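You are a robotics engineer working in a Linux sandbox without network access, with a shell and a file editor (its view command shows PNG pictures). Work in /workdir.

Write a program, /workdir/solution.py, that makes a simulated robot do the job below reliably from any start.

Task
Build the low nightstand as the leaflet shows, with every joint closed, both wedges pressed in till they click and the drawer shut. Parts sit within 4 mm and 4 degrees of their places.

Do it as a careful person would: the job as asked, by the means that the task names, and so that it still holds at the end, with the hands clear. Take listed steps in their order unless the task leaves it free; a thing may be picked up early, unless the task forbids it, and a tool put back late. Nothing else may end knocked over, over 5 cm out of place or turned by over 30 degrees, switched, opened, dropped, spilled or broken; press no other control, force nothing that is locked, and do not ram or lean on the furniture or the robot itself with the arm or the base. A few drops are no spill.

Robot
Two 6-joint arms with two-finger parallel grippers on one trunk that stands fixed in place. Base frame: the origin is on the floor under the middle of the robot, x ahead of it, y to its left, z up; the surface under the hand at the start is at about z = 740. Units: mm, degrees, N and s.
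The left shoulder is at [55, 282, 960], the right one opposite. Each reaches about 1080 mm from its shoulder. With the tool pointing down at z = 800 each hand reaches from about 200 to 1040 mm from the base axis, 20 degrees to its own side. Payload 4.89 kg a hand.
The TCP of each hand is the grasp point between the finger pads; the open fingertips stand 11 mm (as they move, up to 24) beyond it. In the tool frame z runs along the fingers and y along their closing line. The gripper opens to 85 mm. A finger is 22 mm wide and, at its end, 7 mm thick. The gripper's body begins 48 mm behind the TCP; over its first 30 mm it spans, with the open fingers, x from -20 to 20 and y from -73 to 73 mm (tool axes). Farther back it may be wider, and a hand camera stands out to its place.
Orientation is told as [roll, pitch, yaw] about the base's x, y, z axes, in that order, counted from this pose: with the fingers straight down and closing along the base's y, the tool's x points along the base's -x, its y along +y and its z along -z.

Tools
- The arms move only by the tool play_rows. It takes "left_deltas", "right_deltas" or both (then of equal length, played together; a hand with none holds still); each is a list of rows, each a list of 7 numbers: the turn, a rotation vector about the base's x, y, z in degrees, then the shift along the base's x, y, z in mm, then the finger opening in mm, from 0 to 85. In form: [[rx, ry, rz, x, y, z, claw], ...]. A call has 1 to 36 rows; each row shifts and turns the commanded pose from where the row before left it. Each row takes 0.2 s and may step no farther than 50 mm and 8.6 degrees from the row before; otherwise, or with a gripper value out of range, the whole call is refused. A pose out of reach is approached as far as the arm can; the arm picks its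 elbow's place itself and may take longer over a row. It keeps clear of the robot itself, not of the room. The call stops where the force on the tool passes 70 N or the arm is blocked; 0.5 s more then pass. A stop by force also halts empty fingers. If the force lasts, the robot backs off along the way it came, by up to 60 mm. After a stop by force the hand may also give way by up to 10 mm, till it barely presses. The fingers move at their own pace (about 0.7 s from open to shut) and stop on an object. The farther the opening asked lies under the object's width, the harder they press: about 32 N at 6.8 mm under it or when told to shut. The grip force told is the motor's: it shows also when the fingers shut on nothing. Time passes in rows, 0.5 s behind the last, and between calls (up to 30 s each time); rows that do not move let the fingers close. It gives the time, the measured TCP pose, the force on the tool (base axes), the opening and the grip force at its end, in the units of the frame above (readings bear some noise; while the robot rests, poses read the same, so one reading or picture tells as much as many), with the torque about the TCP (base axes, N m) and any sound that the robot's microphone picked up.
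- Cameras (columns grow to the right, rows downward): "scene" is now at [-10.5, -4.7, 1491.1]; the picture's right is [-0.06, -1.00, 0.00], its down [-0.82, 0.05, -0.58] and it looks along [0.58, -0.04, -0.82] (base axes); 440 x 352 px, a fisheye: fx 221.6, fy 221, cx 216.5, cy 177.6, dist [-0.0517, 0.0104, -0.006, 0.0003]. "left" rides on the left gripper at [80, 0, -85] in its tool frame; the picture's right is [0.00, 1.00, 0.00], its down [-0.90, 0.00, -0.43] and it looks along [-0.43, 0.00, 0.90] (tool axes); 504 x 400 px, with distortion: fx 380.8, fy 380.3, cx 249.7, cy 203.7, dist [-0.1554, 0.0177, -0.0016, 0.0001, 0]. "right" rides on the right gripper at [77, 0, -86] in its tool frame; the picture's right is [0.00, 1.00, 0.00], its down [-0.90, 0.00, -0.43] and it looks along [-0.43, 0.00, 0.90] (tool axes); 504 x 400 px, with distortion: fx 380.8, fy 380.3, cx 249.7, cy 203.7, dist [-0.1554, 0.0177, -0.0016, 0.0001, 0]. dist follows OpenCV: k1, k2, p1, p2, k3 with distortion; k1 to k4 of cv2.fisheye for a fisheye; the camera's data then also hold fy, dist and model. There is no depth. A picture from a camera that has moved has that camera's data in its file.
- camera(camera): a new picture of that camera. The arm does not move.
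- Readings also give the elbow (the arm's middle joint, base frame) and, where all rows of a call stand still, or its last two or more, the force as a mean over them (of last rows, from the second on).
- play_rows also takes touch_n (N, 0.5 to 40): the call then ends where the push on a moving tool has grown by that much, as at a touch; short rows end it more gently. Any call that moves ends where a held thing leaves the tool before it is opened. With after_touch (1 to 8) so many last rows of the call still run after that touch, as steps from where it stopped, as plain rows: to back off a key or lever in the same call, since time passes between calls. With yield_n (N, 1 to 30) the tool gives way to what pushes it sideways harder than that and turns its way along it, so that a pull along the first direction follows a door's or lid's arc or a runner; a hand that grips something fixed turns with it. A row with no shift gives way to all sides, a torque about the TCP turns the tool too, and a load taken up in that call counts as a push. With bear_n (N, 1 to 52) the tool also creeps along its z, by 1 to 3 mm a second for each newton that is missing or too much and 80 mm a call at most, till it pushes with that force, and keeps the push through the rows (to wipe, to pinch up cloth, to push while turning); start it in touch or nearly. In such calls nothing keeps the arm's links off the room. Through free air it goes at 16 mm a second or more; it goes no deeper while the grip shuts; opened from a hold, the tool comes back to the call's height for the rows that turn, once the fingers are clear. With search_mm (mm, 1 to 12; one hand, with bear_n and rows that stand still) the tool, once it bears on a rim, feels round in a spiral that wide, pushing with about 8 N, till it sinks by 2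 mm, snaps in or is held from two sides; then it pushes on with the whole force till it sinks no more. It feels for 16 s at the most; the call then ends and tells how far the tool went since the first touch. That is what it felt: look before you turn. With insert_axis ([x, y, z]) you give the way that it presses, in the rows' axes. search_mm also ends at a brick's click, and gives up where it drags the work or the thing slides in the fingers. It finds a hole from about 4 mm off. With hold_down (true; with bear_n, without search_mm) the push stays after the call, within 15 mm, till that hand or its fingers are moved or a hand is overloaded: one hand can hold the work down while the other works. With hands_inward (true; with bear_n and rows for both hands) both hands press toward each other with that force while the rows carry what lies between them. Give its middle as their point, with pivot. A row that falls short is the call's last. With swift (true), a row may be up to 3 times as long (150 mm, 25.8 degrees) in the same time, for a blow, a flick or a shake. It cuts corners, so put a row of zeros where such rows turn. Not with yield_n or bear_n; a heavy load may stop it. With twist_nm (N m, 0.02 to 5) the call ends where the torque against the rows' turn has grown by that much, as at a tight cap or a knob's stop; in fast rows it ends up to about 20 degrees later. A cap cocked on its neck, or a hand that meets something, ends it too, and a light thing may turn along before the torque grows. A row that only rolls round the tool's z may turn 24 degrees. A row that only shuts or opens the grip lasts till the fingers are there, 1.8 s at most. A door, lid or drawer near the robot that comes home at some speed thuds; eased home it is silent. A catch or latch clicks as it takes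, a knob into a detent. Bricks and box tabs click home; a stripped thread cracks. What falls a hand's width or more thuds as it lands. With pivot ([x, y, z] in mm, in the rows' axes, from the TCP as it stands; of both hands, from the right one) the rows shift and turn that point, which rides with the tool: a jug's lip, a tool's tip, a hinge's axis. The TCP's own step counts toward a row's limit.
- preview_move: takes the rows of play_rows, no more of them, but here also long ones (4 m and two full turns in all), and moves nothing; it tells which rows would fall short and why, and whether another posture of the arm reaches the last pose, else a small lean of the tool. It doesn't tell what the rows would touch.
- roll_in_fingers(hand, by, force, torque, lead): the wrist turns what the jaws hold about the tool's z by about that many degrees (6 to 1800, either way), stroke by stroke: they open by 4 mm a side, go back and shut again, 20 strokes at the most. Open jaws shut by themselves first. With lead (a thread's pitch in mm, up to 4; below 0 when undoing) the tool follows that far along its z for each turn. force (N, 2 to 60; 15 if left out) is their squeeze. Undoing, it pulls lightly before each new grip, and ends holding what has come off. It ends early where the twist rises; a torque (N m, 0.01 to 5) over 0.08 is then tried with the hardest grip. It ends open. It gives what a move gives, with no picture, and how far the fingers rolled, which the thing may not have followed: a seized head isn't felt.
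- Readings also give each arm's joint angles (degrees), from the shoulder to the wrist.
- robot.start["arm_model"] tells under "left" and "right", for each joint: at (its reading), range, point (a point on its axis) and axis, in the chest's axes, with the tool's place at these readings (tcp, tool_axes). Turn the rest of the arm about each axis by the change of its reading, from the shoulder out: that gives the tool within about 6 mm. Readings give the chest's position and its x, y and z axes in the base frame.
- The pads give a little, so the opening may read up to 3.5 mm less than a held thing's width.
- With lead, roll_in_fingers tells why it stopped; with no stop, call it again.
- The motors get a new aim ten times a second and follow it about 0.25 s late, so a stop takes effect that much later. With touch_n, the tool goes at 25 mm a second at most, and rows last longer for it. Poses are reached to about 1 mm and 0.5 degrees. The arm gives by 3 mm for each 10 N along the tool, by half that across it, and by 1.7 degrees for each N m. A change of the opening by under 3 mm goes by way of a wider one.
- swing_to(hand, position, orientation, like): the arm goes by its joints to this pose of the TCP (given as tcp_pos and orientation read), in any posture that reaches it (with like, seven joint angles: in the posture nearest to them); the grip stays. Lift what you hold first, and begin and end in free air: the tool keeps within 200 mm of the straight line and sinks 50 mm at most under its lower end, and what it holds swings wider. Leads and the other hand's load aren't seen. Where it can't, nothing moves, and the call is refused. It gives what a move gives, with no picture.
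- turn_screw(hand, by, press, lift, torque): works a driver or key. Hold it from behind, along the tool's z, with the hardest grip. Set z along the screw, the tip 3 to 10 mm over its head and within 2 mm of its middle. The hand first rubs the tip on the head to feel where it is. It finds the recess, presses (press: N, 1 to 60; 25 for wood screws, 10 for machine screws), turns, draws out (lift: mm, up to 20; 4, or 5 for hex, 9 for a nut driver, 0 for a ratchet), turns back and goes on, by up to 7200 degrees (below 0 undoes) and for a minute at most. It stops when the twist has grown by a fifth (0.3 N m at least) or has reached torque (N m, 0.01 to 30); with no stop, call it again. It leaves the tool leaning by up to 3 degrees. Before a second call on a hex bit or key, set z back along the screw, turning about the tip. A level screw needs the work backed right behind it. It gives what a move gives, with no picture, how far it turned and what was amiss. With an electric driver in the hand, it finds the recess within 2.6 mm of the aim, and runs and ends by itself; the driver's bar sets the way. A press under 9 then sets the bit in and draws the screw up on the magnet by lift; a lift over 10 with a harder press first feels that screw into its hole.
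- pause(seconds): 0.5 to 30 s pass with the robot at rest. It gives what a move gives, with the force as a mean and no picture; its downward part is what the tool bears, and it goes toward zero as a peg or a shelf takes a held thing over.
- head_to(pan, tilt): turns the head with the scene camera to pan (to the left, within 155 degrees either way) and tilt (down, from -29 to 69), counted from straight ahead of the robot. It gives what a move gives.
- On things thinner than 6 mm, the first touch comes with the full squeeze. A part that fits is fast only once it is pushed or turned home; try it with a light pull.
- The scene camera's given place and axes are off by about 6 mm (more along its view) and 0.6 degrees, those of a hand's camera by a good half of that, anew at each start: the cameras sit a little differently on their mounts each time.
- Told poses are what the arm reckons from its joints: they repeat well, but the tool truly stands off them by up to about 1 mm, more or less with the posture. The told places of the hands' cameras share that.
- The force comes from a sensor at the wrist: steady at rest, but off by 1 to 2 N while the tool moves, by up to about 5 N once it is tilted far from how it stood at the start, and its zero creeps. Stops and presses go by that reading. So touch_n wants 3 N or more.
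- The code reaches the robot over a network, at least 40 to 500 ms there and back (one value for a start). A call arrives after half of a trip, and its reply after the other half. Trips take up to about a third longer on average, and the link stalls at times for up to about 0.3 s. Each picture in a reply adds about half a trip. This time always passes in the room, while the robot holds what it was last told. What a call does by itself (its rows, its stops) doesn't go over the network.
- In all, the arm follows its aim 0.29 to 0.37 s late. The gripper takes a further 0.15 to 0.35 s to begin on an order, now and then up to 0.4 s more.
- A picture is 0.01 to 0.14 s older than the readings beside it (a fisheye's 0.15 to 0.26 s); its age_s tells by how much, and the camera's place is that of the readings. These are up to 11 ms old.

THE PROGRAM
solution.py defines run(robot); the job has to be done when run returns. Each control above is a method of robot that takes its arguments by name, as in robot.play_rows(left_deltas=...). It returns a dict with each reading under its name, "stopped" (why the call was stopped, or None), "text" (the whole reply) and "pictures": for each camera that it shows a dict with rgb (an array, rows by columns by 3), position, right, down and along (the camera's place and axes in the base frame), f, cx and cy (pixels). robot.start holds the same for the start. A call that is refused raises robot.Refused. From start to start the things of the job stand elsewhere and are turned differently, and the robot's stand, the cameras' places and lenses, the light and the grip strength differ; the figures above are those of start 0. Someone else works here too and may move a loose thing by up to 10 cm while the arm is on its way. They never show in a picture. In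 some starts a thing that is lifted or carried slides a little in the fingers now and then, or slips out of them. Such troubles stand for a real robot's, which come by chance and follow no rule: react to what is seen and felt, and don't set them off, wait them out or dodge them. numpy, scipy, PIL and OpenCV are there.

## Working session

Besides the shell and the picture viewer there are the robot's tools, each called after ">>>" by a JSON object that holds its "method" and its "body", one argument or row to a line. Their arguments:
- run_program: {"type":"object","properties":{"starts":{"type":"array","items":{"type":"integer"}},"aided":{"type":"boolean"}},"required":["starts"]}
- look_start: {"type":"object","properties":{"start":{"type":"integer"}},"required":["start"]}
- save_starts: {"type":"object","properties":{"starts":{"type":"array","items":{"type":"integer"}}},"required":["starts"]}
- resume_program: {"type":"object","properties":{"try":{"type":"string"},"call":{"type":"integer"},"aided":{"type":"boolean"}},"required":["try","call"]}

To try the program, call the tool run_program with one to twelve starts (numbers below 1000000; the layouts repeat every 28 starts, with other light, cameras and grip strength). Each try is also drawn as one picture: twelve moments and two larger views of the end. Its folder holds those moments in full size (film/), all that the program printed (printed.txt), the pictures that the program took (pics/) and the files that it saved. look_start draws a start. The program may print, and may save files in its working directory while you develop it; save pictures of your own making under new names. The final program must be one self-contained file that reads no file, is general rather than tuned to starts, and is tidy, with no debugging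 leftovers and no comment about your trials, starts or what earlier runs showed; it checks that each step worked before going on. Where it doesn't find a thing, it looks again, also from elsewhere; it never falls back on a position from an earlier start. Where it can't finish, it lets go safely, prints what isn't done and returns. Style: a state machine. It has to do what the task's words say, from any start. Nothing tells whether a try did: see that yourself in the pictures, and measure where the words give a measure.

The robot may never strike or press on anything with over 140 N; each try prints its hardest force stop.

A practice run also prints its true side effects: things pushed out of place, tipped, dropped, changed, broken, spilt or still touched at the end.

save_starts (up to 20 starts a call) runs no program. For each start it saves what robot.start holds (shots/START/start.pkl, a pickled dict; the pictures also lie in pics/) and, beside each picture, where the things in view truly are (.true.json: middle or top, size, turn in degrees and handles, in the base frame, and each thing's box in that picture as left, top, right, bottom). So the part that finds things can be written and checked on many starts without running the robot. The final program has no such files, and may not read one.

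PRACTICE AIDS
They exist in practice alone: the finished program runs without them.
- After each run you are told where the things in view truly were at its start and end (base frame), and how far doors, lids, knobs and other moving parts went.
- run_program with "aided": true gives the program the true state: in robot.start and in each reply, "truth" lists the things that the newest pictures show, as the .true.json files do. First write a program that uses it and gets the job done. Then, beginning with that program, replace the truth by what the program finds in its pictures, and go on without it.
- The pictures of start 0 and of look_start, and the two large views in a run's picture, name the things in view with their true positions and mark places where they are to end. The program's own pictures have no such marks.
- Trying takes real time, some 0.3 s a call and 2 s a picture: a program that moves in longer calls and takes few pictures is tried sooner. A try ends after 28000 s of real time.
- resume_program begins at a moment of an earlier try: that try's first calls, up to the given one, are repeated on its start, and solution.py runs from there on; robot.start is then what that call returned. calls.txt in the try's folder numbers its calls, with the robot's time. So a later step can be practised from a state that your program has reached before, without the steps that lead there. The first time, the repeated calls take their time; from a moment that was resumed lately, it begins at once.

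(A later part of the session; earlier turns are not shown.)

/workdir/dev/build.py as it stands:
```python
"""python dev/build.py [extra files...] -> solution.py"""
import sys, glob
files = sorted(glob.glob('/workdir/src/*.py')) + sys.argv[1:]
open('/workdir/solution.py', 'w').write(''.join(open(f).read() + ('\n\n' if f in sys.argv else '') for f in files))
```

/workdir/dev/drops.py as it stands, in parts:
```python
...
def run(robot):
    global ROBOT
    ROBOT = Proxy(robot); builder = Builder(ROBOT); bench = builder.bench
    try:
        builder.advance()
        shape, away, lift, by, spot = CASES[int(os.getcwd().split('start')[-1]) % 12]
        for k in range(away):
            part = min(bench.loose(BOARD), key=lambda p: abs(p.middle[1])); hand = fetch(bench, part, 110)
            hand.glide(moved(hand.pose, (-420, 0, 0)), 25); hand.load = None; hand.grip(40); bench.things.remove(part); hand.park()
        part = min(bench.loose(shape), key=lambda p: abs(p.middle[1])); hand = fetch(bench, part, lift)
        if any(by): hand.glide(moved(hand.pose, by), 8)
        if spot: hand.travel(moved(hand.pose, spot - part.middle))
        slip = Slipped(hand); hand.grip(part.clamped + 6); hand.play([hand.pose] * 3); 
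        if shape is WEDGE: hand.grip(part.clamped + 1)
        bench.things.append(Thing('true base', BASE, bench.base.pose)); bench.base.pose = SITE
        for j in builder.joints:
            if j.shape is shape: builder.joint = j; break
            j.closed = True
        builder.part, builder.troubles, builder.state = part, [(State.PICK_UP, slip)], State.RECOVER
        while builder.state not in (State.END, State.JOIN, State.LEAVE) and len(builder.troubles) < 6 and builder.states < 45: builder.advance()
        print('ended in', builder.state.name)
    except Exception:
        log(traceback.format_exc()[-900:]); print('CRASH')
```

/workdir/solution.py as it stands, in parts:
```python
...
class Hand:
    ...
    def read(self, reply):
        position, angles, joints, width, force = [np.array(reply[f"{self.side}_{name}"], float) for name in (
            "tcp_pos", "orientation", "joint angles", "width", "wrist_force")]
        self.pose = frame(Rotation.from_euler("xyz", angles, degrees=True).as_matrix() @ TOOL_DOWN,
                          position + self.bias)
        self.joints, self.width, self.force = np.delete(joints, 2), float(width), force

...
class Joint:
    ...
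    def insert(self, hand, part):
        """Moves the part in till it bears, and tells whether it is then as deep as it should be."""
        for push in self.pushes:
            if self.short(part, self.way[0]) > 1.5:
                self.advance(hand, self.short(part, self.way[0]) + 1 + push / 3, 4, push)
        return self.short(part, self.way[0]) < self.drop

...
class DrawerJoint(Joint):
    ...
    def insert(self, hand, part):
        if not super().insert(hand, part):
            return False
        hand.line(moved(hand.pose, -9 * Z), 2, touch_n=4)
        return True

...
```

```bash
cd /workdir; python - <<'E'
import sys; sys.path.insert(0,'dev')
s=open('dev/drops.py').read()
s=s.replace("CASES[int(os.getcwd().split('start')[-1]) % 12]","CASES[int(np.argmin(np.abs(np.array(XS) - robot.start['right_tcp_pos'][0])))]")
s="XS = [690.7, 620.3, 621.5, 584.0, 595.8, 633.1, 628.2, 496.1, 556.8, 569.5, 624.4, 626.7]\n"+s
open('dev/drops.py','w').write(s)
E
python dev/build.py dev/hook.py dev/drops.py && python -m pyflakes solution.py 2>&1 | head; cat src/i_handling.py; cat dev/main.py
```

```text
python3.13: No module named pyflakes
# ---------------------------------------------------------------------------
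# Picking up, putting down and passing on
# ---------------------------------------------------------------------------
def roomy_opening(hand, tool, width, without=()):
    """The widest of a few openings with which the fingers can go to the tool pose or leave it."""
    tools = [tool @ shift(z=-back) for back in (0, 15, 30)]
    for spare in (26, 16):
        obstacles = hand.bench.solids(without)
        if Space(hand.arm, obstacles, width + spare).tool_clearance(tools, 5).min() >= 3:
            return width + spare
    return width + FINGER_GAP


def come_before(hand, part, grasp, opening, spread):
    """Brings the hand to just short of a pose in the part's frame, and after a last look tells where that pose is."""
    before = part.pose
    hand.approach(before @ grasp @ shift(z=-BACK_OFF), opening)
    if not isinstance(part.carrier, Hand):
        confirm([hand.look()], part, spread, enough=FAIRLY_SHOWN)
    tool = part.pose @ grasp
    distance, angle = gap(tool, before @ grasp)
    if distance > 14 or angle > 7:
        part.pose = before
        raise Lost(part)
    if distance > 3 or angle > 2:
        hand.glide(tool @ shift(z=-BACK_OFF), 8)
    return tool


def take(hand, part, grasp, width, spread=SETTLED):
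    """Closes the hand on a part."""
    opening = roomy_opening(hand, part.pose @ grasp, width)
    hand.glide(come_before(hand, part, grasp, opening, spread), 8, touch_n=12)
    if np.ptp(part.corners[:, 2]) < 7 and hand.pose[2, 2] < -0.9 and hand.line(moved(hand.pose, -8 * Z), 1, touch_n=3):
        hand.glide(moved(hand.pose, 1.6 * Z))
    hand.grip(0)
    if not width - 4 < hand.width < width + 2.5:
        raise Trouble(f"the {hand.side} hand did not get hold of the {part.name}")
    part.clamped, part.held_width = width, hand.width


def attach(hand, part, grasp):
    """Notes that a part goes with the hand from now on; the pads have centred it and squared it up."""
    off = inv(hand.pose) @ part.pose @ grasp
    part.carrier, hand.load = hand, part
    part.local = small_move(np.append(off[:3, 3], turn_vector(off[:3, :3])) * (1, 0, 1, 0, 1, 0)) @ inv(grasp)


def pick_up(hand, part, grasp, width):
    take(hand, part, grasp, width, SETTLED if is_level(part) else ASKEW)
    part.rested = part.pose
    attach(hand, part, grasp)
    hand.glide(moved(hand.pose, LIFT * Z), 8)
    rises = np.arange(0, 300, 20)
    gaps = Solids.of(part.shape, np.array([moved(part.pose, rise * Z) for rise in rises])).clearance(hand.bench.solids([part]), 4)
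    if gaps[0] < 2 < gaps.max():
        hand.glide(moved(hand.pose, rises[np.argmax(gaps > 2)] * Z), 5, touch_n=10)
    check_hold(hand, True)


def check_hold(hand, doubted=False):
    """Looks how the part sits between the pads. The other hand's camera helps if the part shows poorly,
    or if its place is doubted and this hand's camera cannot settle that."""
    part, things, views, before = hand.load, hand.bench.things, [hand.look()], hand.load.pose
    question = Question({part: UNSURE}, things, place(part.pose, [part.shape.low, part.shape.high]), np.eye(3) / 6)
    if refit(views, part, HELD, things)[1] > FAIRLY_SHOWN and part.strayed(before) < 6:
        if not doubted:
            return views
        question.add(views[0])
    part.pose = before
    views += look_into(question, [hand.other], 1, 1, (330, 450, 600))
    confirm(views, part, HELD)
    return views


def let_go(hand, carrier=None):
    """Opens the hand and draws it back from the part."""
    part = hand.load
    part.pass_to(carrier)
    hand.load = None
    withdraw(hand, part.clamped)


def withdraw(hand, width):
    hand.grip(roomy_opening(hand, hand.pose, width))
    hand.glide(hand.pose @ shift(z=-BACK_OFF), 12)


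def set_down(hand, pose):
    part = hand.load
    hand.approach(hand.tool_for(moved(pose, LIFT * Z)))
    check_hold(hand)
    hand.glide(hand.tool_for(moved(pose, 12 * Z)), 8)
    if not hand.line(hand.tool_for(moved(pose, -8 * Z)), 3, touch_n=4):
        raise Trouble(f"the {part.name} met no surface")
    part.pose, part.rested = pose, None
    let_go(hand)
    confirm([hand.look()], part, SETTLED, enough=FAIRLY_SHOWN)


def lay_aside(hand):
    """Puts what the hand holds down on some free place."""
    if hand.load:
        transfer = Transfer(hand.bench, hand.load)
        costs, moves = transfer.regrasps(transfer.present(), transfer.any, kinds=[True])
        if moves:
            set_down(hand, moves[best_of(costs)].station)


def lower_and_let_go(hand):
    """Lowers what the hand holds onto whatever is under it."""
    if hand.load:
        hand.line(moved(hand.pose, (TABLE_Z - 5 - hand.load.corners[:, 2].min()) * Z), 5, touch_n=5)
        let_go(hand)


def hand_over(giver, pose, grasp, width):
    part, taker = giver.load, giver.other
    giver.approach(giver.tool_for(pose))
    check_hold(giver)
    given = part.clamped
    take(taker, part, grasp, width)
    giver.load = None
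    attach(taker, part, grasp)
    withdraw(giver, given)
    giver.park()
    check_hold(taker)


def slide(part, hand, tool, by):
    """Slides a part over the table under the fingertips."""
    hand.glide(come_before(hand, part, inv(part.pose) @ tool, 0, SETTLED), 10, touch_n=12)
    if not hand.line(moved(hand.pose, -24 * Z), 4, touch_n=12):
        raise Lost(part)
    before = hand.pose
    hand.line(moved(hand.pose, by), 8, bear_n=16 + DENSITY * part.shape.volume, insert_axis=[0, 0, -1])
    part.pose = moved(part.pose, (hand.pose - before)[:3, 3] * (1, 1, 0))
    hand.glide(moved(hand.pose, 15 * Z), 8)
    hand.glide(hand.pose @ shift(z=-BACK_OFF), 15)
    confirm([hand.look()], part, RESTING)


def tow(bench, post, path):
    """Draws the base along the path by one of its posts, with whatever lies on it."""
    base = bench.base
    riders = [part for part in bench.loose() if rides(part.pose, part.shape)]
    try:
        for part in riders:
            part.pass_to(base)
        hand, grasp, width, path = towing_hold(bench, post, path)
        take(hand, post, grasp, width, SEATED)
        hold = inv(post.pose) @ moved(hand.pose, 1.5 * Z)
        twists = [post.local @ spin(Z, TOWING_GIVE * np.tanh(torque / 60)) @ hold
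                  for torque in (0, *towing_torques(np.array(path), post)[1])]
        tools = [pose @ twist for pose, twist in zip(path, twists)]
        stopped = hand.follow(tools[1:], 7)
        reached = hand.pose @ inv(twists[-1])
        base.pose = shift(*reached[:2, 3], TABLE_Z) @ spin(Z, heading(reached))
    finally:
        for part in riders:
            part.pass_to(None)
    withdraw(hand, width)
    survey_base(bench, RESTING)
    if stopped:
        raise Trouble(f"towing the base was stopped: {stopped}")
import os
os.makedirs('ov', exist_ok=True)
def draw(v, things, all_things, sc=2, span=2):
    im = cv2.resize(np.ascontiguousarray(v.rgb[:, :, ::-1]), None, fx=sc, fy=sc, interpolation=cv2.INTER_CUBIC)
    for t in things:
        m = EdgeMatch(v, t, all_things, span)
        for p, o, w in zip(m.pixels, m.offsets, m.weights):
            c = (255, 0, 0) if w < .2 else (0, 255, 0) if abs(o) < .7 else (0, 0, 255)
            cv2.circle(im, tuple(np.round(((p + .5) * sc - .5) * 16).astype(int)), 16, c, -1, cv2.LINE_AA, 4)
    return np.ascontiguousarray(im[::-1, ::-1])
def rel(a, b):
    d = inv(a) @ b
    return np.r_[d[:3, 3], turn_vector(d[:3, :3])].round(1)
def truth_of(thing):
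    ts = [t for t in (ROBOT.truth or []) if thing.name.split()[-1] in t['name']]
    if not ts: return ''
    t = min(ts, key=lambda t: norm(np.array(t['centre']) - thing.middle))
    return f"mine-true {(thing.middle - t['centre']).round(1).tolist()} tilt {t['tilt']}"
_refit = refit
def refit(views, thing, spread, things, guesses=(), enough=1.0):
    before, pivot = thing.pose, pivot_of(thing)
    out = _refit(views, thing, spread, things, guesses, enough)
    log('   FIT', thing.name, len(views), 'n=%d share=%.2f' % out, 'moved', rel(pivot, thing.pose @ inv(before) @ pivot), truth_of(thing))
    cv2.imwrite(f'ov/{ROBOT.n:04d}_{thing.name.split()[-1]}.jpg', np.hstack([draw(v, [thing], things) for v in views[-2:]]))
    return out
_confirm_all = confirm_all
def confirm_all(views, spreads):
    before = {t: (t.pose, pivot_of(t)) for t in spreads}; things = views[0].hand.bench.things
    try: _confirm_all(views, spreads)
    finally:
        for t, (p, v) in before.items():
            log('   ALL', t.name, len(views), 'n=%d share=%.2f' % support(views, [t], things), 'moved', rel(v, t.pose @ inv(p) @ v), truth_of(t))
        log('   view errors', [v.own_error.round(1).tolist()[:3] for v in views])
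        cv2.imwrite(f'ov/{ROBOT.n:04d}_all.jpg', np.hstack([draw(v, list(spreads), things) for v in views]))
_look_into = look_into
def look_into(q, *a):
    d = q.doubt(); t0 = time.process_time(); views = _look_into(q, *a); log('   doubt %.2f -> %.2f with %d views, %.1fs' % (d, q.doubt(), len(views), time.process_time() - t0)); return views
_glide = Hand.glide
def glide(self, *a, **k):
    _glide(self, *a, **k)
    f = sys._getframe(1)
    if f.f_code.co_name == 'align': log('      align', f.f_locals['self'].error(self.load, f.f_locals['by']).round(2).tolist())
Hand.glide = glide
_advance = Builder.advance
def advance(self):
    if self.state.name != 'PLAN':
        g = self.grasps
        if self.state.name not in ('PICK_UP', 'HAND_OVER'): self.grasps = None
        tr = self.troubles
        if self.state.name != 'RECOVER': self.troubles = [(s, Trouble(str(t))) for s, t in tr]
        if self.state.name not in ('PICK_UP', 'HAND_OVER', 'RECOVER'): save_state(ROBOT, self, self.state.name)
        self.grasps = g; self.troubles = tr
    s = self.state; t0 = time.process_time(); miss = list(self.missing)
    if s.name not in ('CHOOSE', 'PLAN', 'RECOVER'): log('##', ROBOT.n, s.name, self.joint and self.joint.name, 't=%.0f' % ROBOT.t)
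    _advance(self)
    if self.state.name == 'RECOVER': log('!! TROUBLE', ROBOT.n, s.name, self.troubles[-1][1])
    if s.name == 'FIND' and miss and self.state.name != 'RECOVER': t = miss[0]; log('   FOUND', t.name, t.middle.round(), truth_of(t), '%.1fs' % (time.process_time() - t0))
    if s.name == 'SURVEY': log([h.mount_error for h in self.bench.hands], [(t.name, t.middle.round().tolist()) for t in self.bench.things])
    if s.name == 'CHECK' and self.joint.part: log('   CHECKED', self.joint.name, self.state.name, self.joint.error(self.joint.part).round(1).tolist(), rel(self.joint.seat, self.joint.part.local))
    if s.name == 'TOW': log('   TOWED', pose_text(self.bench.base.pose))
    if s.name == 'PLAN' and self.state.name == 'SLIDE': log('   STEP SLIDE', self.step.part.name, self.step.by.round(), self.step.tool[:3, 2], '%.1fs' % (time.process_time() - t0))
    if s.name == 'PLAN' and self.state.name != 'RECOVER' and self.step is not None and hasattr(self.step, 'hold'):
        g = self.grasps; i = self.step.hold[1]
        log('   STEP', self.state.name, 'hand', self.step.hold[0], 'w', g.widths[i], 'cover %.2f' % g.covers[i], g.poses[i][:3, 3].round(), g.poses[i][:3, 2], 'station', None if self.step.station is None else place(self.step.station, self.part.shape.centroid).round(), self.step.taken, '%.1fs' % (time.process_time() - t0))
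Builder.advance = advance
def run(robot):
    global ROBOT
    ROBOT = Proxy(robot)
    if RESUME:
        builder = load_state(ROBOT, RESUME)
        if 'left_tcp_pos' in robot.start:
            for h in builder.bench.hands: h.read(robot.start)
        patch(builder)
    else: builder = Builder(ROBOT)
    try:
        while builder.state is not State.END and not until(builder): builder.advance()
        after(builder)
    except Exception:
        log(traceback.format_exc()[-700:]); print('CRASH')
    print('calls', ROBOT.n, 't', ROBOT.t, 'made', sum(j.closed for j in builder.joints))
RESUME = None
def patch(builder): upgrade(builder)
def until(builder): return False
def after(builder): pass
```

>>> {"method": "run_program", "body": {
  "starts": [0,1,2,3,4,5,6,7,8,9,10,11],
  "aided": true
}}

```text
start 0: the program ran to its end; ended at 132 s after 52 calls; force stops 0; side effects: low board is still touched; picture: runs/037_start0/film.png
truly, at the start (base frame, mm): nightstand base middle [954.0, -114.0, 759.0], turned -86.0 degrees; grooved post middle [923.0, -309.0, 755.0], turned -90.0 degrees; left side arm middle [781.0, -579.0, 765.0], turned 148.0 degrees; grooved post middle [899.0, -381.0, 755.0], turned -89.0 degrees; right side arm middle [951.0, -552.0, 765.0], turned 29.0 degrees; back board middle [900.0, 97.0, 791.0], turned 0.0 degrees; back board middle [900.0, 147.0, 791.0], turned 0.0 degrees; back board middle [900.0, 197.0, 791.0], turned 0.0 degrees; lugged top panel middle [900.0, 247.0, 861.0], turned 0.0 degrees; oak-fronted drawer box middle [919.0, 404.0, 790.0], turned 173.0 degrees; walnut wedge middle [753.0, -80.0, 765.0], turned -90.0 degrees; walnut wedge middle [753.0, -140.0, 765.0], turned -90.0 degrees
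truly, at the end (base frame, mm): nightstand base middle [954.0, -114.0, 759.0], turned -86.0 degrees; grooved post middle [923.0, -309.0, 755.0], turned -90.0 degrees; left side arm middle [781.0, -579.0, 765.0], turned 148.0 degrees; grooved post middle [899.0, -381.0, 755.0], turned -89.0 degrees; right side arm middle [951.0, -552.0, 765.0], turned 29.0 degrees; back board middle [897.0, 96.0, 831.0], turned -1.0 degrees; back board middle [900.0, 147.0, 791.0], turned 0.0 degrees; back board middle [900.0, 197.0, 791.0], turned 0.0 degrees; lugged top panel middle [900.0, 247.0, 861.0], turned 0.0 degrees; oak-fronted drawer box middle [919.0, 404.0, 790.0], turned 173.0 degrees; walnut wedge middle [753.0, -80.0, 765.0], turned -90.0 degrees
ended in JOIN

start 1: the simulator could not run this start; take another

start 2: the program ran to its end; ended at 127 s after 51 calls; force stops 0; side effects: low board is still touched; picture: runs/037_start2/film.png
truly, at the start (base frame, mm): nightstand base middle [926.0, -108.0, 759.0], turned -80.0 degrees; grooved post middle [905.0, -315.0, 755.0], turned -89.0 degrees; left side arm middle [789.0, -572.0, 765.0], turned 156.0 degrees; grooved post middle [907.0, -379.0, 755.0], turned -90.0 degrees; right side arm middle [1094.0, -554.0, 765.0], turned 19.0 degrees; back board middle [900.0, 97.0, 791.0], turned 0.0 degrees; back board middle [900.0, 147.0, 791.0], turned 0.0 degrees; back board middle [900.0, 197.0, 791.0], turned 0.0 degrees; lugged top panel middle [900.0, 247.0, 861.0], turned 0.0 degrees; oak-fronted drawer box middle [918.0, 409.0, 790.0], turned 175.0 degrees; walnut wedge middle [753.0, -80.0, 765.0], turned -90.0 degrees; walnut wedge middle [753.0, -140.0, 765.0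], turned -90.0 degrees
truly, at the end (base frame, mm): nightstand base middle [926.0, -108.0, 759.0], turned -80.0 degrees; grooved post middle [905.0, -315.0, 755.0], turned -89.0 degrees; left side arm middle [789.0, -572.0, 765.0], turned 156.0 degrees; grooved post middle [907.0, -379.0, 755.0], turned -90.0 degrees; right side arm middle [1094.0, -554.0, 765.0], turned 19.0 degrees; back board middle [900.0, 97.0, 831.0], turned 0.0 degrees; back board middle [900.0, 147.0, 791.0], turned 0.0 degrees; back board middle [900.0, 197.0, 791.0], turned 0.0 degrees; lugged top panel middle [900.0, 247.0, 861.0], turned 0.0 degrees; oak-fronted drawer box middle [918.0, 409.0, 790.0], turned 175.0 degrees; walnut wedge middle [753.0, -80.0, 765.0], turned -90.0 degrees
ended in JOIN

start 3: the simulator could not run this start; take another

start 4: the program ran to its end; ended at 155 s after 64 calls; force stops 0; side effects: low board on the floor; low board is still touched; picture: runs/037_start4/film.png
truly, at the start (base frame, mm): nightstand base middle [937.0, -112.0, 759.0], turned -86.0 degrees; grooved post middle [895.0, -312.0, 755.0], turned -91.0 degrees; left side arm middle [802.0, -547.0, 765.0], turned 164.0 degrees; grooved post middle [897.0, -376.0, 755.0], turned -89.0 degrees; right side arm middle [1025.0, -554.0, 765.0], turned 45.0 degrees; back board middle [900.0, 97.0, 791.0], turned 0.0 degrees; back board middle [900.0, 147.0, 791.0], turned 0.0 degrees; back board middle [900.0, 197.0, 791.0], turned 0.0 degrees; lugged top panel middle [900.0, 247.0, 861.0], turned 0.0 degrees; oak-fronted drawer box middle [961.0, 408.0, 790.0], turned -179.0 degrees; walnut wedge middle [753.0, -80.0, 765.0], turned -90.0 degrees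; walnut wedge middle [753.0, -140.0, 765.0], turned -90.0 degrees
truly, at the end (base frame, mm): nightstand base middle [937.0, -112.0, 759.0], turned -86.0 degrees; grooved post middle [895.0, -312.0, 755.0], turned -91.0 degrees; left side arm middle [802.0, -547.0, 765.0], turned 164.0 degrees; grooved post middle [897.0, -376.0, 755.0], turned -89.0 degrees; right side arm middle [1025.0, -554.0, 765.0], turned 45.0 degrees; back board middle [455.0, 96.0, 45.0], turned 0.0 degrees; back board middle [900.0, 140.0, 853.0], turned 0.0 degrees; back board middle [900.0, 197.0, 791.0], turned 0.0 degrees; lugged top panel middle [900.0, 247.0, 861.0], turned 0.0 degrees; oak-fronted drawer box middle [961.0, 408.0, 790.0], turned -179.0 degrees; walnut wedge middle [753.0, -80.0, 765.0], turned -90.0 degrees; walnut wedge middle [753.0, -140.0, 765.0], turned -90.0 degrees
ended in JOIN

start 5: the program ran to its end; ended at 79 s after 31 calls; force stops 0; side effects: low board is still touched; picture: runs/037_start5/film.png
truly, at the start (base frame, mm): nightstand base middle [926.0, -108.0, 759.0], turned -94.0 degrees; grooved post middle [880.0, -311.0, 755.0], turned -89.0 degrees; left side arm middle [793.0, -556.0, 765.0], turned 165.0 degrees; grooved post middle [892.0, -385.0, 755.0], turned -94.0 degrees; right side arm middle [1036.0, -569.0, 765.0], turned 19.0 degrees; back board middle [900.0, 97.0, 791.0], turned 0.0 degrees; back board middle [900.0, 147.0, 791.0], turned 0.0 degrees; back board middle [900.0, 197.0, 791.0], turned 0.0 degrees; lugged top panel middle [900.0, 247.0, 861.0], turned 0.0 degrees; oak-fronted drawer box middle [905.0, 421.0, 790.0], turned -177.0 degrees; walnut wedge middle [753.0, -80.0, 765.0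], turned -90.0 degrees; walnut wedge middle [753.0, -140.0, 765.0], turned -90.0 degrees
truly, at the end (base frame, mm): nightstand base middle [926.0, -108.0, 759.0], turned -94.0 degrees; grooved post middle [880.0, -311.0, 755.0], turned -89.0 degrees; left side arm middle [793.0, -556.0, 765.0], turned 165.0 degrees; grooved post middle [892.0, -385.0, 755.0], turned -94.0 degrees; right side arm middle [1036.0, -569.0, 765.0], turned 19.0 degrees; back board middle [900.0, 98.0, 831.0], turned 0.0 degrees; back board middle [900.0, 147.0, 791.0], turned 0.0 degrees; back board middle [900.0, 197.0, 791.0], turned 0.0 degrees; lugged top panel middle [900.0, 247.0, 861.0], turned 0.0 degrees; oak-fronted drawer box middle [905.0, 421.0, 790.0], turned -177.0 degrees
CRASH

start 6: the program ran to its end; ended at 115 s after 48 calls; force stops 0; side effects: low wedge is still touched; picture: runs/037_start6/film.png
truly, at the start (base frame, mm): nightstand base middle [927.0, -95.0, 759.0], turned -92.0 degrees; grooved post middle [892.0, -319.0, 755.0], turned -90.0 degrees; left side arm middle [807.0, -555.0, 765.0], turned 163.0 degrees; grooved post middle [912.0, -385.0, 755.0], turned -94.0 degrees; right side arm middle [1072.0, -564.0, 765.0], turned 10.0 degrees; back board middle [900.0, 97.0, 791.0], turned 0.0 degrees; back board middle [900.0, 147.0, 791.0], turned 0.0 degrees; back board middle [900.0, 197.0, 791.0], turned 0.0 degrees; lugged top panel middle [900.0, 247.0, 861.0], turned 0.0 degrees; oak-fronted drawer box middle [884.0, 418.0, 790.0], turned 180.0 degrees; walnut wedge middle [753.0, -80.0, 765.0], turned -90.0 degrees; walnut wedge middle [753.0, -140.0, 765.0], turned -90.0 degrees
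truly, at the end (base frame, mm): nightstand base middle [927.0, -95.0, 759.0], turned -92.0 degrees; grooved post middle [892.0, -319.0, 755.0], turned -90.0 degrees; left side arm middle [807.0, -555.0, 765.0], turned 163.0 degrees; grooved post middle [912.0, -385.0, 755.0], turned -94.0 degrees; right side arm middle [1072.0, -564.0, 765.0], turned 10.0 degrees; back board middle [900.0, 97.0, 791.0], turned 0.0 degrees; back board middle [900.0, 147.0, 791.0], turned 0.0 degrees; back board middle [900.0, 197.0, 791.0], turned 0.0 degrees; lugged top panel middle [900.0, 247.0, 861.0], turned 0.0 degrees; oak-fronted drawer box middle [884.0, 418.0, 790.0], turned 180.0 degrees; walnut wedge middle [753.0, -80.0, 805.0], turned -91.0 degrees; walnut wedge middle [753.0, -140.0, 765.0], turned -90.0 degrees
ended in JOIN

start 7: the program ran to its end; ended at 580 s after 199 calls; force stops 0; side effects: none; picture: runs/037_start7/film.png
truly, at the start (base frame, mm): nightstand base middle [934.0, -100.0, 759.0], turned -92.0 degrees; grooved post middle [921.0, -322.0, 755.0], turned -90.0 degrees; left side arm middle [796.0, -579.0, 765.0], turned 146.0 degrees; grooved post middle [889.0, -374.0, 755.0], turned -89.0 degrees; right side arm middle [996.0, -548.0, 765.0], turned 17.0 degrees; back board middle [900.0, 97.0, 791.0], turned 0.0 degrees; back board middle [900.0, 147.0, 791.0], turned 0.0 degrees; back board middle [900.0, 197.0, 791.0], turned 0.0 degrees; lugged top panel middle [900.0, 247.0, 861.0], turned 0.0 degrees; oak-fronted drawer box middle [940.0, 408.0, 790.0], turned 174.0 degrees; walnut wedge middle [753.0, -80.0, 765.0], turned -90.0 degrees; walnut wedge middle [753.0, -140.0, 765.0], turned -90.0 degrees
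truly, at the end (base frame, mm): nightstand base middle [934.0, -100.0, 759.0], turned -92.0 degrees; grooved post middle [921.0, -322.0, 755.0], turned -90.0 degrees; left side arm middle [796.0, -579.0, 765.0], turned 146.0 degrees; grooved post middle [889.0, -374.0, 755.0], turned -89.0 degrees; right side arm middle [996.0, -548.0, 765.0], turned 17.0 degrees; back board middle [900.0, 97.0, 791.0], turned 0.0 degrees; back board middle [900.0, 147.0, 791.0], turned 0.0 degrees; back board middle [900.0, 197.0, 791.0], turned 0.0 degrees; lugged top panel middle [900.0, 247.0, 861.0], turned 0.0 degrees; oak-fronted drawer box middle [940.0, 408.0, 790.0], turned 174.0 degrees; walnut wedge middle [753.0, -140.0, 765.0], turned -90.0 degrees
PLAN: there is no way to get the wedge to its place
FIND: the base is not where it was
FIND: the base is not where it was
FIND: the base is not where it was
FIND: the base is not where it was
ended in RECOVER

start 8: the program ran to its end; ended at 40 s after 26 calls; force stops 0; side effects: none; picture: runs/037_start8/film.png
truly, at the start (base frame, mm): nightstand base middle [922.0, -120.0, 759.0], turned -85.0 degrees; grooved post middle [928.0, -318.0, 755.0], turned -92.0 degrees; left side arm middle [817.0, -575.0, 765.0], turned 151.0 degrees; grooved post middle [905.0, -385.0, 755.0], turned -92.0 degrees; right side arm middle [973.0, -557.0, 765.0], turned 29.0 degrees; back board middle [900.0, 97.0, 791.0], turned 0.0 degrees; back board middle [900.0, 147.0, 791.0], turned 0.0 degrees; back board middle [900.0, 197.0, 791.0], turned 0.0 degrees; lugged top panel middle [900.0, 247.0, 861.0], turned 0.0 degrees; oak-fronted drawer box middle [984.0, 406.0, 790.0], turned -178.0 degrees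; walnut wedge middle [753.0, -80.0, 765.0], turned -90.0 degrees; walnut wedge middle [753.0, -140.0, 765.0], turned -90.0 degrees
truly, at the end (base frame, mm): nightstand base middle [922.0, -120.0, 759.0], turned -85.0 degrees; grooved post middle [928.0, -318.0, 755.0], turned -92.0 degrees; left side arm middle [817.0, -575.0, 765.0], turned 151.0 degrees; grooved post middle [905.0, -385.0, 755.0], turned -92.0 degrees; right side arm middle [973.0, -557.0, 765.0], turned 29.0 degrees; back board middle [900.0, 97.0, 791.0], turned 0.0 degrees; back board middle [900.0, 147.0, 791.0], turned 0.0 degrees; back board middle [900.0, 197.0, 791.0], turned 0.0 degrees; lugged top panel middle [900.0, 247.0, 861.0], turned 0.0 degrees; oak-fronted drawer box middle [984.0, 406.0, 790.0], turned -178.0 degrees
SURVEY: a top panel is not to be seen
CRASH

start 9: the simulator could not run this start; take another

start 10: the simulator could not run this start; take another

start 11: the program ran to its end; ended at 531 s after 185 calls; force stops 0; side effects: none; picture: runs/037_start11/film.png
truly, at the start (base frame, mm): nightstand base middle [917.0, -119.0, 759.0], turned -87.0 degrees; grooved post middle [905.0, -315.0, 755.0], turned -89.0 degrees; left side arm middle [778.0, -582.0, 765.0], turned 152.0 degrees; grooved post middle [943.0, -392.0, 755.0], turned -91.0 degrees; right side arm middle [1008.0, -554.0, 765.0], turned -2.0 degrees; back board middle [900.0, 97.0, 791.0], turned 0.0 degrees; back board middle [900.0, 147.0, 791.0], turned 0.0 degrees; back board middle [900.0, 197.0, 791.0], turned 0.0 degrees; lugged top panel middle [900.0, 247.0, 861.0], turned 0.0 degrees; oak-fronted drawer box middle [892.0, 427.0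, 790.0], turned -176.0 degrees; walnut wedge middle [753.0, -80.0, 765.0], turned -90.0 degrees; walnut wedge middle [753.0, -140.0, 765.0], turned -90.0 degrees
truly, at the end (base frame, mm): nightstand base middle [917.0, -119.0, 759.0], turned -87.0 degrees; grooved post middle [905.0, -315.0, 755.0], turned -89.0 degrees; left side arm middle [778.0, -582.0, 765.0], turned 152.0 degrees; grooved post middle [943.0, -392.0, 755.0], turned -91.0 degrees; right side arm middle [1008.0, -554.0, 765.0], turned -2.0 degrees; back board middle [900.0, 97.0, 791.0], turned 0.0 degrees; back board middle [900.0, 147.0, 791.0], turned 0.0 degrees; back board middle [900.0, 197.0, 791.0], turned 0.0 degrees; lugged top panel middle [900.0, 247.0, 861.0], turned 0.0 degrees; oak-fronted drawer box middle [892.0, 427.0, 790.0], turned -176.0 degrees
PLAN: there is no way to get the wedge to its place
FIND: the base is not where it was
FIND: the base is not where it was
FIND: the base is not where it was
FIND: the base is not where it was
ended in RECOVER
```

```bash
cd /workdir; cat dev/seg.sh; for s in 0 2 4 6; do echo == $s; grep -v "camera{" runs/037_start$s/log.txt | sed -n '/FIND/,$p' | grep -E "##|!!|FOUND|STEP|FIT" | cut -c1-200; done; for s in 5 8; do echo == $s; tail -14 runs/037_start$s/log.txt | cut -c1-220; done
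```

```text
#!/bin/bash
# seg.sh run from to [width]: the log between two calls, shortened
awk -v b=$2 -v c=$3 '$1==b||($1=="##"&&$2==b){p=1} $1==c{p=0} p' $(ls -d /workdir/runs/$1* | tail -1)/log.txt | sed -e "s/; the commanded pose[^\"']*//; s/the force on the tool changed by as much as was asked/TOUCH/; s/'s line as far along as the tool got//; s/, / /g; s/stopped in row//; s/(right hand)//; s/(left hand)//; s/{'touch_n': /T/; s/ t=[0-9.]*//" | grep -vE "camera\{|view errors|doubt" | cut -c1-${4:-190}
== 0
== 2
== 4
== 6
== 5
26 t=37.6  Rx11 d=[-257.2, -252.3, 200.8] c=85 -> [480.4, -601.1, 1130.1] [-0.1, -0.1, -0.1] F[0.2, -0.5, 1.0] M[0.07, 0.02, 0.0] w=85.1 g=0.1 
27 t=71.7  Lx17 d=[375.4, -282.6, -239.8] c=34 -> [875.8, 97.0, 890.1] [0.1, -0.2, 0.1] F[0.8, -0.3, -0.5] M[0.04, 0.11, 0.01] w=34.4 g=0.1 
28 t=71.7 camera{'camera': 'left'} 
29 t=75.3 {'touch_n': 12} Lx9 d=[0.7, 0.3, -65.5] c=34 -> [876.9, 97.8, 824.1] [0.1, -0.2, 0.1] F[0.2, -0.8, -0.2] M[0.11, 0.02, 0.01] w=34.4 g=0.0 
30 t=77.2  Lx1 d=[0.0, 0.0, 0.0] c=0 -> [876.8, 97.5, 824.0] [-0.1, -0.2, 0.0] F[0.3, -1.5, -0.4] M[-0.01, 0.06, -0.03] w=8.0 g=42.7 
31 t=79.1  Lx5 d=[0.0, 0.0, 40.0] c=0 -> [876.9, 97.6, 864.5] [0.1, -0.2, 0.1] F[-0.3, -0.5, -1.3] M[0.09, -0.01, 0.0] w=8.0 g=42.3 
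Traceback (most recent call last):
  File "solution.py", line 2683, in run
    if spot: hand.travel(moved(hand.pose, spot - part.middle))
             ~~~~~~~~~~~^^^^^^^^^^^^^^^^^^^^^^^^^^^^^^^^^^^^^^
  File "solution.py", line 1086, in travel
    raise NoWay(f"a pose is out of the {self.side} hand's reach")
<run_path>.NoWay: a pose is out of the left hand's reach

== 8
18 t=28.3  Rx10 d=[-16.5, -27.5, 71.7] c=85 -> [839.5, -349.2, 1070.8] [-0.2, 5.6, 0.1] F[-0.3, 0.2, 0.1] M[-0.03, -0.04, 0.0] w=85.0 g=0.2 
19 t=28.3 camera{'camera': 'right'} 
20 t=30.7  Rx6 d=[-17.9, -210.5, 14.7] c=85 -> [821.2, -559.8, 1085.4] [0.5, 3.6, -0.2] F[-0.5, 0.3, -0.3] M[-0.04, -0.07, 0.0] w=85.0 g=0.1 
21 t=30.7 camera{'camera': 'right'} 
22 t=33.7  Rx10 d=[34.5, 200.0, -87.2] c=85 -> [855.9, -359.5, 998.3] [-0.1, -9.5, -70.0] F[-1.2, 0.7, 0.3] M[-0.07, -0.17, 0.06] w=85.0 g=0.1 
23 t=33.7 camera{'camera': 'right'} 
24 t=36.6  Rx9 d=[-119.9, 11.7, -69.7] c=85 -> [735.8, -347.8, 928.6] [-0.4, -29.7, -10.0] F[-0.6, 0.6, 0.1] M[-0.05, -0.08, -0.02] w=85.0 g=0.0 
25 t=36.6 camera{'camera': 'right'} 
26 t=39.9  Rx11 d=[-256.9, -252.7, 200.7] c=85 -> [478.6, -601.1, 1128.8] [0.1, -0.1, -0.1] F[-0.2, 0.0, 0.5] M[-0.01, -0.02, 0.01] w=85.0 g=0.1 
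Traceback (most recent call last):
  File "solution.py", line 2681, in run
    part = min(bench.loose(shape), key=lambda p: abs(p.middle[1])); hand = fetch(bench, part, lift)
ValueError: min() iterable argument is empty
```

```bash
cd /workdir; cat src/f_finding.py
```

```text
# ---------------------------------------------------------------------------
# Finding the parts
# ---------------------------------------------------------------------------
OVERVIEWS = {   # where the hand cameras look: target, distance, elevation, azimuth
    "left": [((850, -60, 760), 360, 45, -20), ((880, 50, 770), 430, 55, -65), ((900, 150, 790), 430, 65, -10),
             ((900, 200, 800), 420, 40, -20), ((880, 380, 780), 400, 55, 65), ((920, 400, 780), 450, 65, 0)],
    "right": [((940, -110, 760), 450, 62, 15), ((900, -200, 760), 380, 55, 70), ((920, -350, 760), 430, 70, 0),
              ((920, -560, 760), 450, 68, 0), ((900, -480, 760), 380, 55, -70), ((920, -380, 760), 360, 35, -10)]}
UNSEEN = Shape([(700, 1200, -740, 553, TABLE_Z, 850), (770, 1030, 130, 370, TABLE_Z, 985)])
MIDDLE_ZONE, RIGHT_ZONE, LEFT_ZONE = ((880, -100), 190), ((930, -470), 240), ((910, 270), 240)
KIT = [   # name, shape, how it is laid out, how high above the table, and where it is looked for first
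    ("wedge block", WEDGE_BLOCK, np.eye(3), 0, MIDDLE_ZONE),
    ("left side arm", LEFT_ARM, turn(Y * 90) @ turn(Z * -90), 0, RIGHT_ZONE),
    ("right side arm", RIGHT_ARM, turn(Y * 90) @ turn(Z * 90), 0, RIGHT_ZONE),
    *[("post", POST, turn(Y * -90) @ turn(Z * 180), 0, RIGHT_ZONE)] * 2,
    ("top panel", PANEL, turn(X * 90) @ turn(Z * -90), 6, LEFT_ZONE),
    ("drawer", DRAWER, turn(Z * -90), 0, LEFT_ZONE),
    *[("back board", BOARD, turn(Z * 90), 6, LEFT_ZONE)] * 3]
WEDGE_SLOTS = shift(0, 30, 8), shift(0, -30, 8)
SOME_YAWS, ALL_YAWS, TILTS = np.arange(-40, 41, 2), np.arange(0, 360, 3), (9, 19, 30, 42, 54, 66, 78)


class Lost(Trouble):
    """A thing is not where it was thought to be."""

    def __init__(self, thing):
        super().__init__(thing)
        self.thing = thing

    def __str__(self):
        return f"the {self.thing.name} is not where it was"


def looking_at(hand, target, distance, elevation, azimuth):
    """The tool pose from which the hand's camera looks at the target."""
    tool = tool_at((0, 0, 0), 64.5 - elevation, azimuth)
    camera = tool @ hand.mount
    return moved(tool, np.array(target) - distance * camera[:3, 2] - camera[:3, 3])


def vantages(hand, target, distances, elevations=(12, 32, 52, 72)):
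    """Free tool poses from which the hand's camera looks at the target."""
    outward = np.degrees(np.arctan2(*(target - hand.arm.shoulder * hand.arm.mirror)[1::-1]))
    tools = np.array([looking_at(hand, target, distance, elevation, outward + azimuth)
                      for distance in distances for elevation in elevations for azimuth in range(-90, 91, 30)])
    return tools[hand.space().tool_clearance(tools) >= SAFE_GAP]


def look_into(question, hands, good_enough, most, distances=(210, 300, 420)):
    """Takes views from where they tell most, till the question's doubt is small enough or they add little."""
    views = []
    choices = [(hand, tool) for hand in hands if not hand.load for tool in vantages(hand, question.points.mean(0), distances)]
    while choices and len(views) < most and question.doubt() > good_enough:
        doubts = np.array([question.doubt(hand.view_from(tool)) for hand, tool in choices])
        best = int(np.argmin(doubts * [1 + gap(tool, hand.pose)[0] / 5000 for hand, tool in choices]))
        if doubts[best] > 0.9 * question.doubt():
            break
        hand, tool = choices.pop(best)
        try:
            if hand.other in hands:
                hand.other.park()
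            hand.travel(tool)
        except NoWay:
            continue
        views.append(hand.look())
        question.add(views[-1])
    return views


def confirm(views, thing, spread, guesses=(), enough=1.0):
    """Fits a thing to the views, which must show it."""
    before, held = thing.pose, isinstance(thing.carrier, Hand)
    count, share = refit(views, thing, spread, views[0].hand.bench.things, guesses, enough)
    if share < SHOWN and count >= FEW_POINTS or count < FEW_POINTS and not held:
        thing.pose = before
        raise Lost(thing)


def is_level(thing):
    """Whether a thing lies on a level surface."""
    heights = thing.corners[:, 2]
    return np.sum(heights < heights.min() + 0.7) >= 4


def confirm_all(views, spreads):
    """Fits several things to the views together; those that then show poorly are sought one by one.
    A part that is built in may show poorly if the base and all that it carries show well enough."""
    bench, before = views[0].hand.bench, {thing: thing.local for thing in spreads}
    fit(views, spreads, bench.things, (6, 4, 3, 2, 1.5))
    for _ in range(2):
        doubtful = [thing for thing in spreads if not shows(views, [thing], bench.things, WELL_SHOWN)]
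        if not doubtful:
            return
        for thing in doubtful:
            refit([view.settled() for view in views], thing, spreads[thing], bench.things, [thing.pose @ inv(thing.local) @ before[thing]])
        fit(views, spreads, bench.things, (3, 2, 1.5, 1.5))
    for thing in doubtful:
        if not shows(views, [thing], bench.things):
            thing.local = before[thing]
            if thing.carrier is not bench.base or not shows(views, whole(bench.base, bench.things), bench.things):
                raise Lost(thing)


def shows(views, members, things, least=SHOWN):
    """Whether the views show so large a share of the members' edges, or else cannot tell."""
    count, share = support(views, members, things)
    return share >= least or count < FEW_POINTS


def recognise(views, thing, others, zone, rests, yaws, least=SHOWN):
    """Searches the views for a thing that lies within the zone (middle, reach) in one of the ways (rotation,
    height of the surface). Gives it the best pose found, and tells whether that shows well enough."""
    shape, (middle, reach) = thing.shape, zone
    grid = np.array([(middle[0] + x * reach, middle[1] + y * reach, TABLE_Z) for x in (-0.7, 0, 0.7) for y in (-0.7, 0, 0.7)])
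    views = [view for view in views if view.sees(grid, []).sum() > 2]
    if not views:
        return False
    plan = Plan(views, middle, reach + norm(shape.high - shape.low) / 2 + 4, others)
    best, before = (0.0, None), thing.pose
    members = whole(thing, views[0].hand.bench.things)
    for rotation, surface in rests:
        for _, pose in plan.candidates(shape, rotation, surface, yaws, 4):
            thing.pose = pose
            fit(views, {thing: RESTING if is_level(thing) else LEANING}, others + members, (5, 3, 2, 1.5))
            count, share = support(views, members, others + members)
            if share > least and count * (share - 0.45) > best[0] and not intrudes(thing, others):
                best = count * (share - 0.45), thing.pose
    thing.pose = before if best[1] is None else best[1]
    return best[1] is not None


def overview(bench):
    views = []
    for hand in [hand for hand in bench.hands if not hand.load]:
        for aim in OVERVIEWS[hand.side]:
            try:
                hand.travel(looking_at(hand, *aim), 85)
            except NoWay:
                continue
            views.append(hand.look())
        hand.park()
    return views


def calibrate(bench, views, things):
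    """Fits the things and the errors of the cameras' mounts to the views, from wide to fine, till these settle."""
    for _ in range(5):
        before = [hand.mount_error for hand in bench.hands]
        fit(views, dict.fromkeys(things, RESTING), things, (10, 8, 6, 6, 4, 3, 2, 1.5), True)
        if np.abs(np.subtract([hand.mount_error for hand in bench.hands], before)).max() < 0.3:
            break


def survey(bench):
    """Looks over the table, finds the kit on it, and learns from the base how the cameras sit."""
    bench.things = [Thing("unseen things", UNSEEN, np.eye(4))]
    views = overview(bench)
    bench.base = base = Thing("base", BASE, np.eye(4))
    views.sort(key=lambda view: norm(view.project(np.array([*MIDDLE_ZONE[0], TABLE_Z]))[0] - view.centre))
    if not any(recognise([view], base, [], MIDDLE_ZONE, [(np.eye(3), TABLE_Z)], SOME_YAWS) for view in views[:4]):
        raise Trouble("the base is not to be seen")
    things = [base]
    calibrate(bench, [view for view in views if view.sees(base.middle[None], [])[0]], things)
    fit(views, {}, [], (1,))
    for name, shape, rotation, height, zone in KIT:
        thing = Thing(name, shape, np.eye(4))
        if not (recognise(views, thing, things, zone, [(rotation, TABLE_Z + height)], SOME_YAWS)
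                or recognise_anywhere(views, thing, things)):
            raise Trouble(f"a {name} is not to be seen")
        things.append(thing)
    block, panel = [next(thing for thing in things if thing.shape is shape) for shape in (WEDGE_BLOCK, PANEL)]
    things += [Thing("wedge", WEDGE, block.pose @ slot) for slot in WEDGE_SLOTS]
    things.append(Thing("rack", RACK, shift(*panel.middle[:2], TABLE_Z) @ spin(Z, heading(panel.pose @ spin(Z, 90)))
                        @ shift(y=-PANEL_SLOT)))
    calibrate(bench, views, things)
    bench.things = things


def ways_to_lie(thing, others, zone, tilts=()):
    """The (rotation, surface) ways in which a thing may lie within the zone: level, or leaning by one of the tilts."""
    if thing.shape is BASE:
        return [(np.eye(3), TABLE_Z)]
    surfaces = [TABLE_Z] + [TABLE_Z + other.shape.high[2] for other in others if other.shape in (BASE, RACK, WEDGE_BLOCK)
                            and other.shape.distance(place(inv(other.pose), [(*zone[0], TABLE_Z)]))[0] < zone[1]]
    rotations = [rotation for rotation, _ in thing.shape.rests]
    flat = rotations[0]
    rotations += [turn(tilt * flat @ axis) @ flat for tilt in tilts for axis in np.eye(3) if abs(flat[2] @ axis) < 0.5]
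    return list(itertools.product(rotations, surfaces))


def recognise_anywhere(views, thing, others):
    zones = [((x, y), 170) for x in (850, 1100) for y in range(-580, 500, 330)]
    return any(recognise(views, thing, others, zone, ways_to_lie(thing, others, zone), ALL_YAWS) for zone in zones)


def look_around(bench, zone, others, count, taken=()):
    """Further views of a zone of the table, from as different sides as can be."""
    (x, y), reach = zone
    steps = np.linspace(-reach, reach, 7)
    grid = np.array([(x + dx, y + dy, TABLE_Z + 15) for dx in steps for dy in steps])
    screens, views = [(thing.shape, thing.pose) for thing in others], list(taken)
    choices = []
    for distances in ((340, 440), (540,), (660,), (780,)):
        if len(choices) < 3 * count:
            choices += [(hand, tool, hand.view_from(tool)) for hand in bench.hands if not hand.load
                        for tool in vantages(hand, np.array([x, y, TABLE_Z]), distances, (40, 58, 76))]
    seen = {view: view.sees(grid, screens) for view in views + [choice[2] for choice in choices]}

    def gain(choice):
        unlike = min([norm(choice[2].pose[:3, 2] - view.pose[:3, 2]) for view in views] + [0.6])
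        return (seen[choice[2]] / (1 + sum(seen[view] for view in views))).sum() * (0.3 + unlike)

    while choices and len(views) < len(taken) + count:
        hand, tool, _ = choices.pop(int(np.argmax([gain(choice) for choice in choices])))
        try:
            hand.other.park()
            hand.travel(tool, 85)
        except NoWay:
            continue
        views.append(hand.look())
        seen[views[-1]] = views[-1].sees(grid, screens)
    return views


@contextlib.contextmanager
def keeping_off(bench, members, zone, top):
    """Takes for an obstacle, in place of some things, the whole zone in which they may be."""
    ((x, y), reach), known = zone, bench.things
    unseen = Shape([(x - reach, x + reach, y - reach, y + reach, TABLE_Z, top)])
    bench.things = [thing for thing in known if thing not in members] + [Thing("unseen things", unseen, np.eye(4))]
    try:
        yield
    finally:
        bench.things = known


def find_again(bench, thing, reach):
    """Looks for a thing about where it was last, and then all over the table."""
    members, spot, size = whole(thing, bench.things), thing.middle[:2], norm(thing.shape.high - thing.shape.low) / 2
    others, zone = [other for other in bench.things if other not in members], (spot, reach)
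    if len(members) > 1:
        with contextlib.suppress(Lost):
            survey_base(bench, RESTING)
            return
    rested = thing.pose = thing.pose if thing.rested is None else thing.rested
    lowest, top = thing.corners[:, 2].min(), max(member.corners[:, 2].max() for member in members) + 10
    with keeping_off(bench, members, (spot, reach + size), top):
        views = look_around(bench, (spot, reach + size / 2), others, 3)
    count, share = refit(views, thing, RESTING if is_level(thing) else ASKEW, bench.things) if views else (0, 0)
    if count < 3 * FEW_POINTS or share < WELL_SHOWN:
        thing.pose = rested
        if not recognise(views, thing, others, zone, [(rested[:3, :3], lowest)], SOME_YAWS, FAIRLY_SHOWN):
            with keeping_off(bench, members, (spot, reach + size), top):
                views = look_around(bench, (spot, reach + size), others, 2, views)
            if not (recognise(views, thing, others, zone, ways_to_lie(thing, others, zone), ALL_YAWS, WELL_SHOWN)
                    or recognise(views, thing, others, zone, ways_to_lie(thing, others, zone, TILTS), ALL_YAWS)
                    or recognise_anywhere(views + overview(bench), thing, others)):
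                raise Lost(thing)
    thing.rested = None


def find_in_hand(hand):
    """Looks for a part that may have swung round between the pads."""
    part, pivot = hand.load, pivot_of(hand.load)
    question = Question({part: UNSURE}, hand.bench.things, pivot[None, :3, 3])
    views = look_into(question, [hand.other], 0, 2, (450, 600)) + [hand.look()]
    confirm(views, part, HELD, [pivot @ spin(Y, angle) @ inv(pivot) @ part.pose for angle in range(10, 360, 10)])


def survey_base(bench, spread):
    """Finds the base and its posts from two sides."""
    base = bench.base
    posts = [thing for thing in bench.things if thing.carrier is base and thing.shape is POST]
    views = look_into(Question({base: spread}, bench.things, base.corners), bench.hands, 0, 2, (380, 470))
    if not views:
        raise Lost(base)
    confirm(views, base, spread)
    fit(views, {base: SETTLED, **dict.fromkeys(posts, SEATED)}, bench.things)
```

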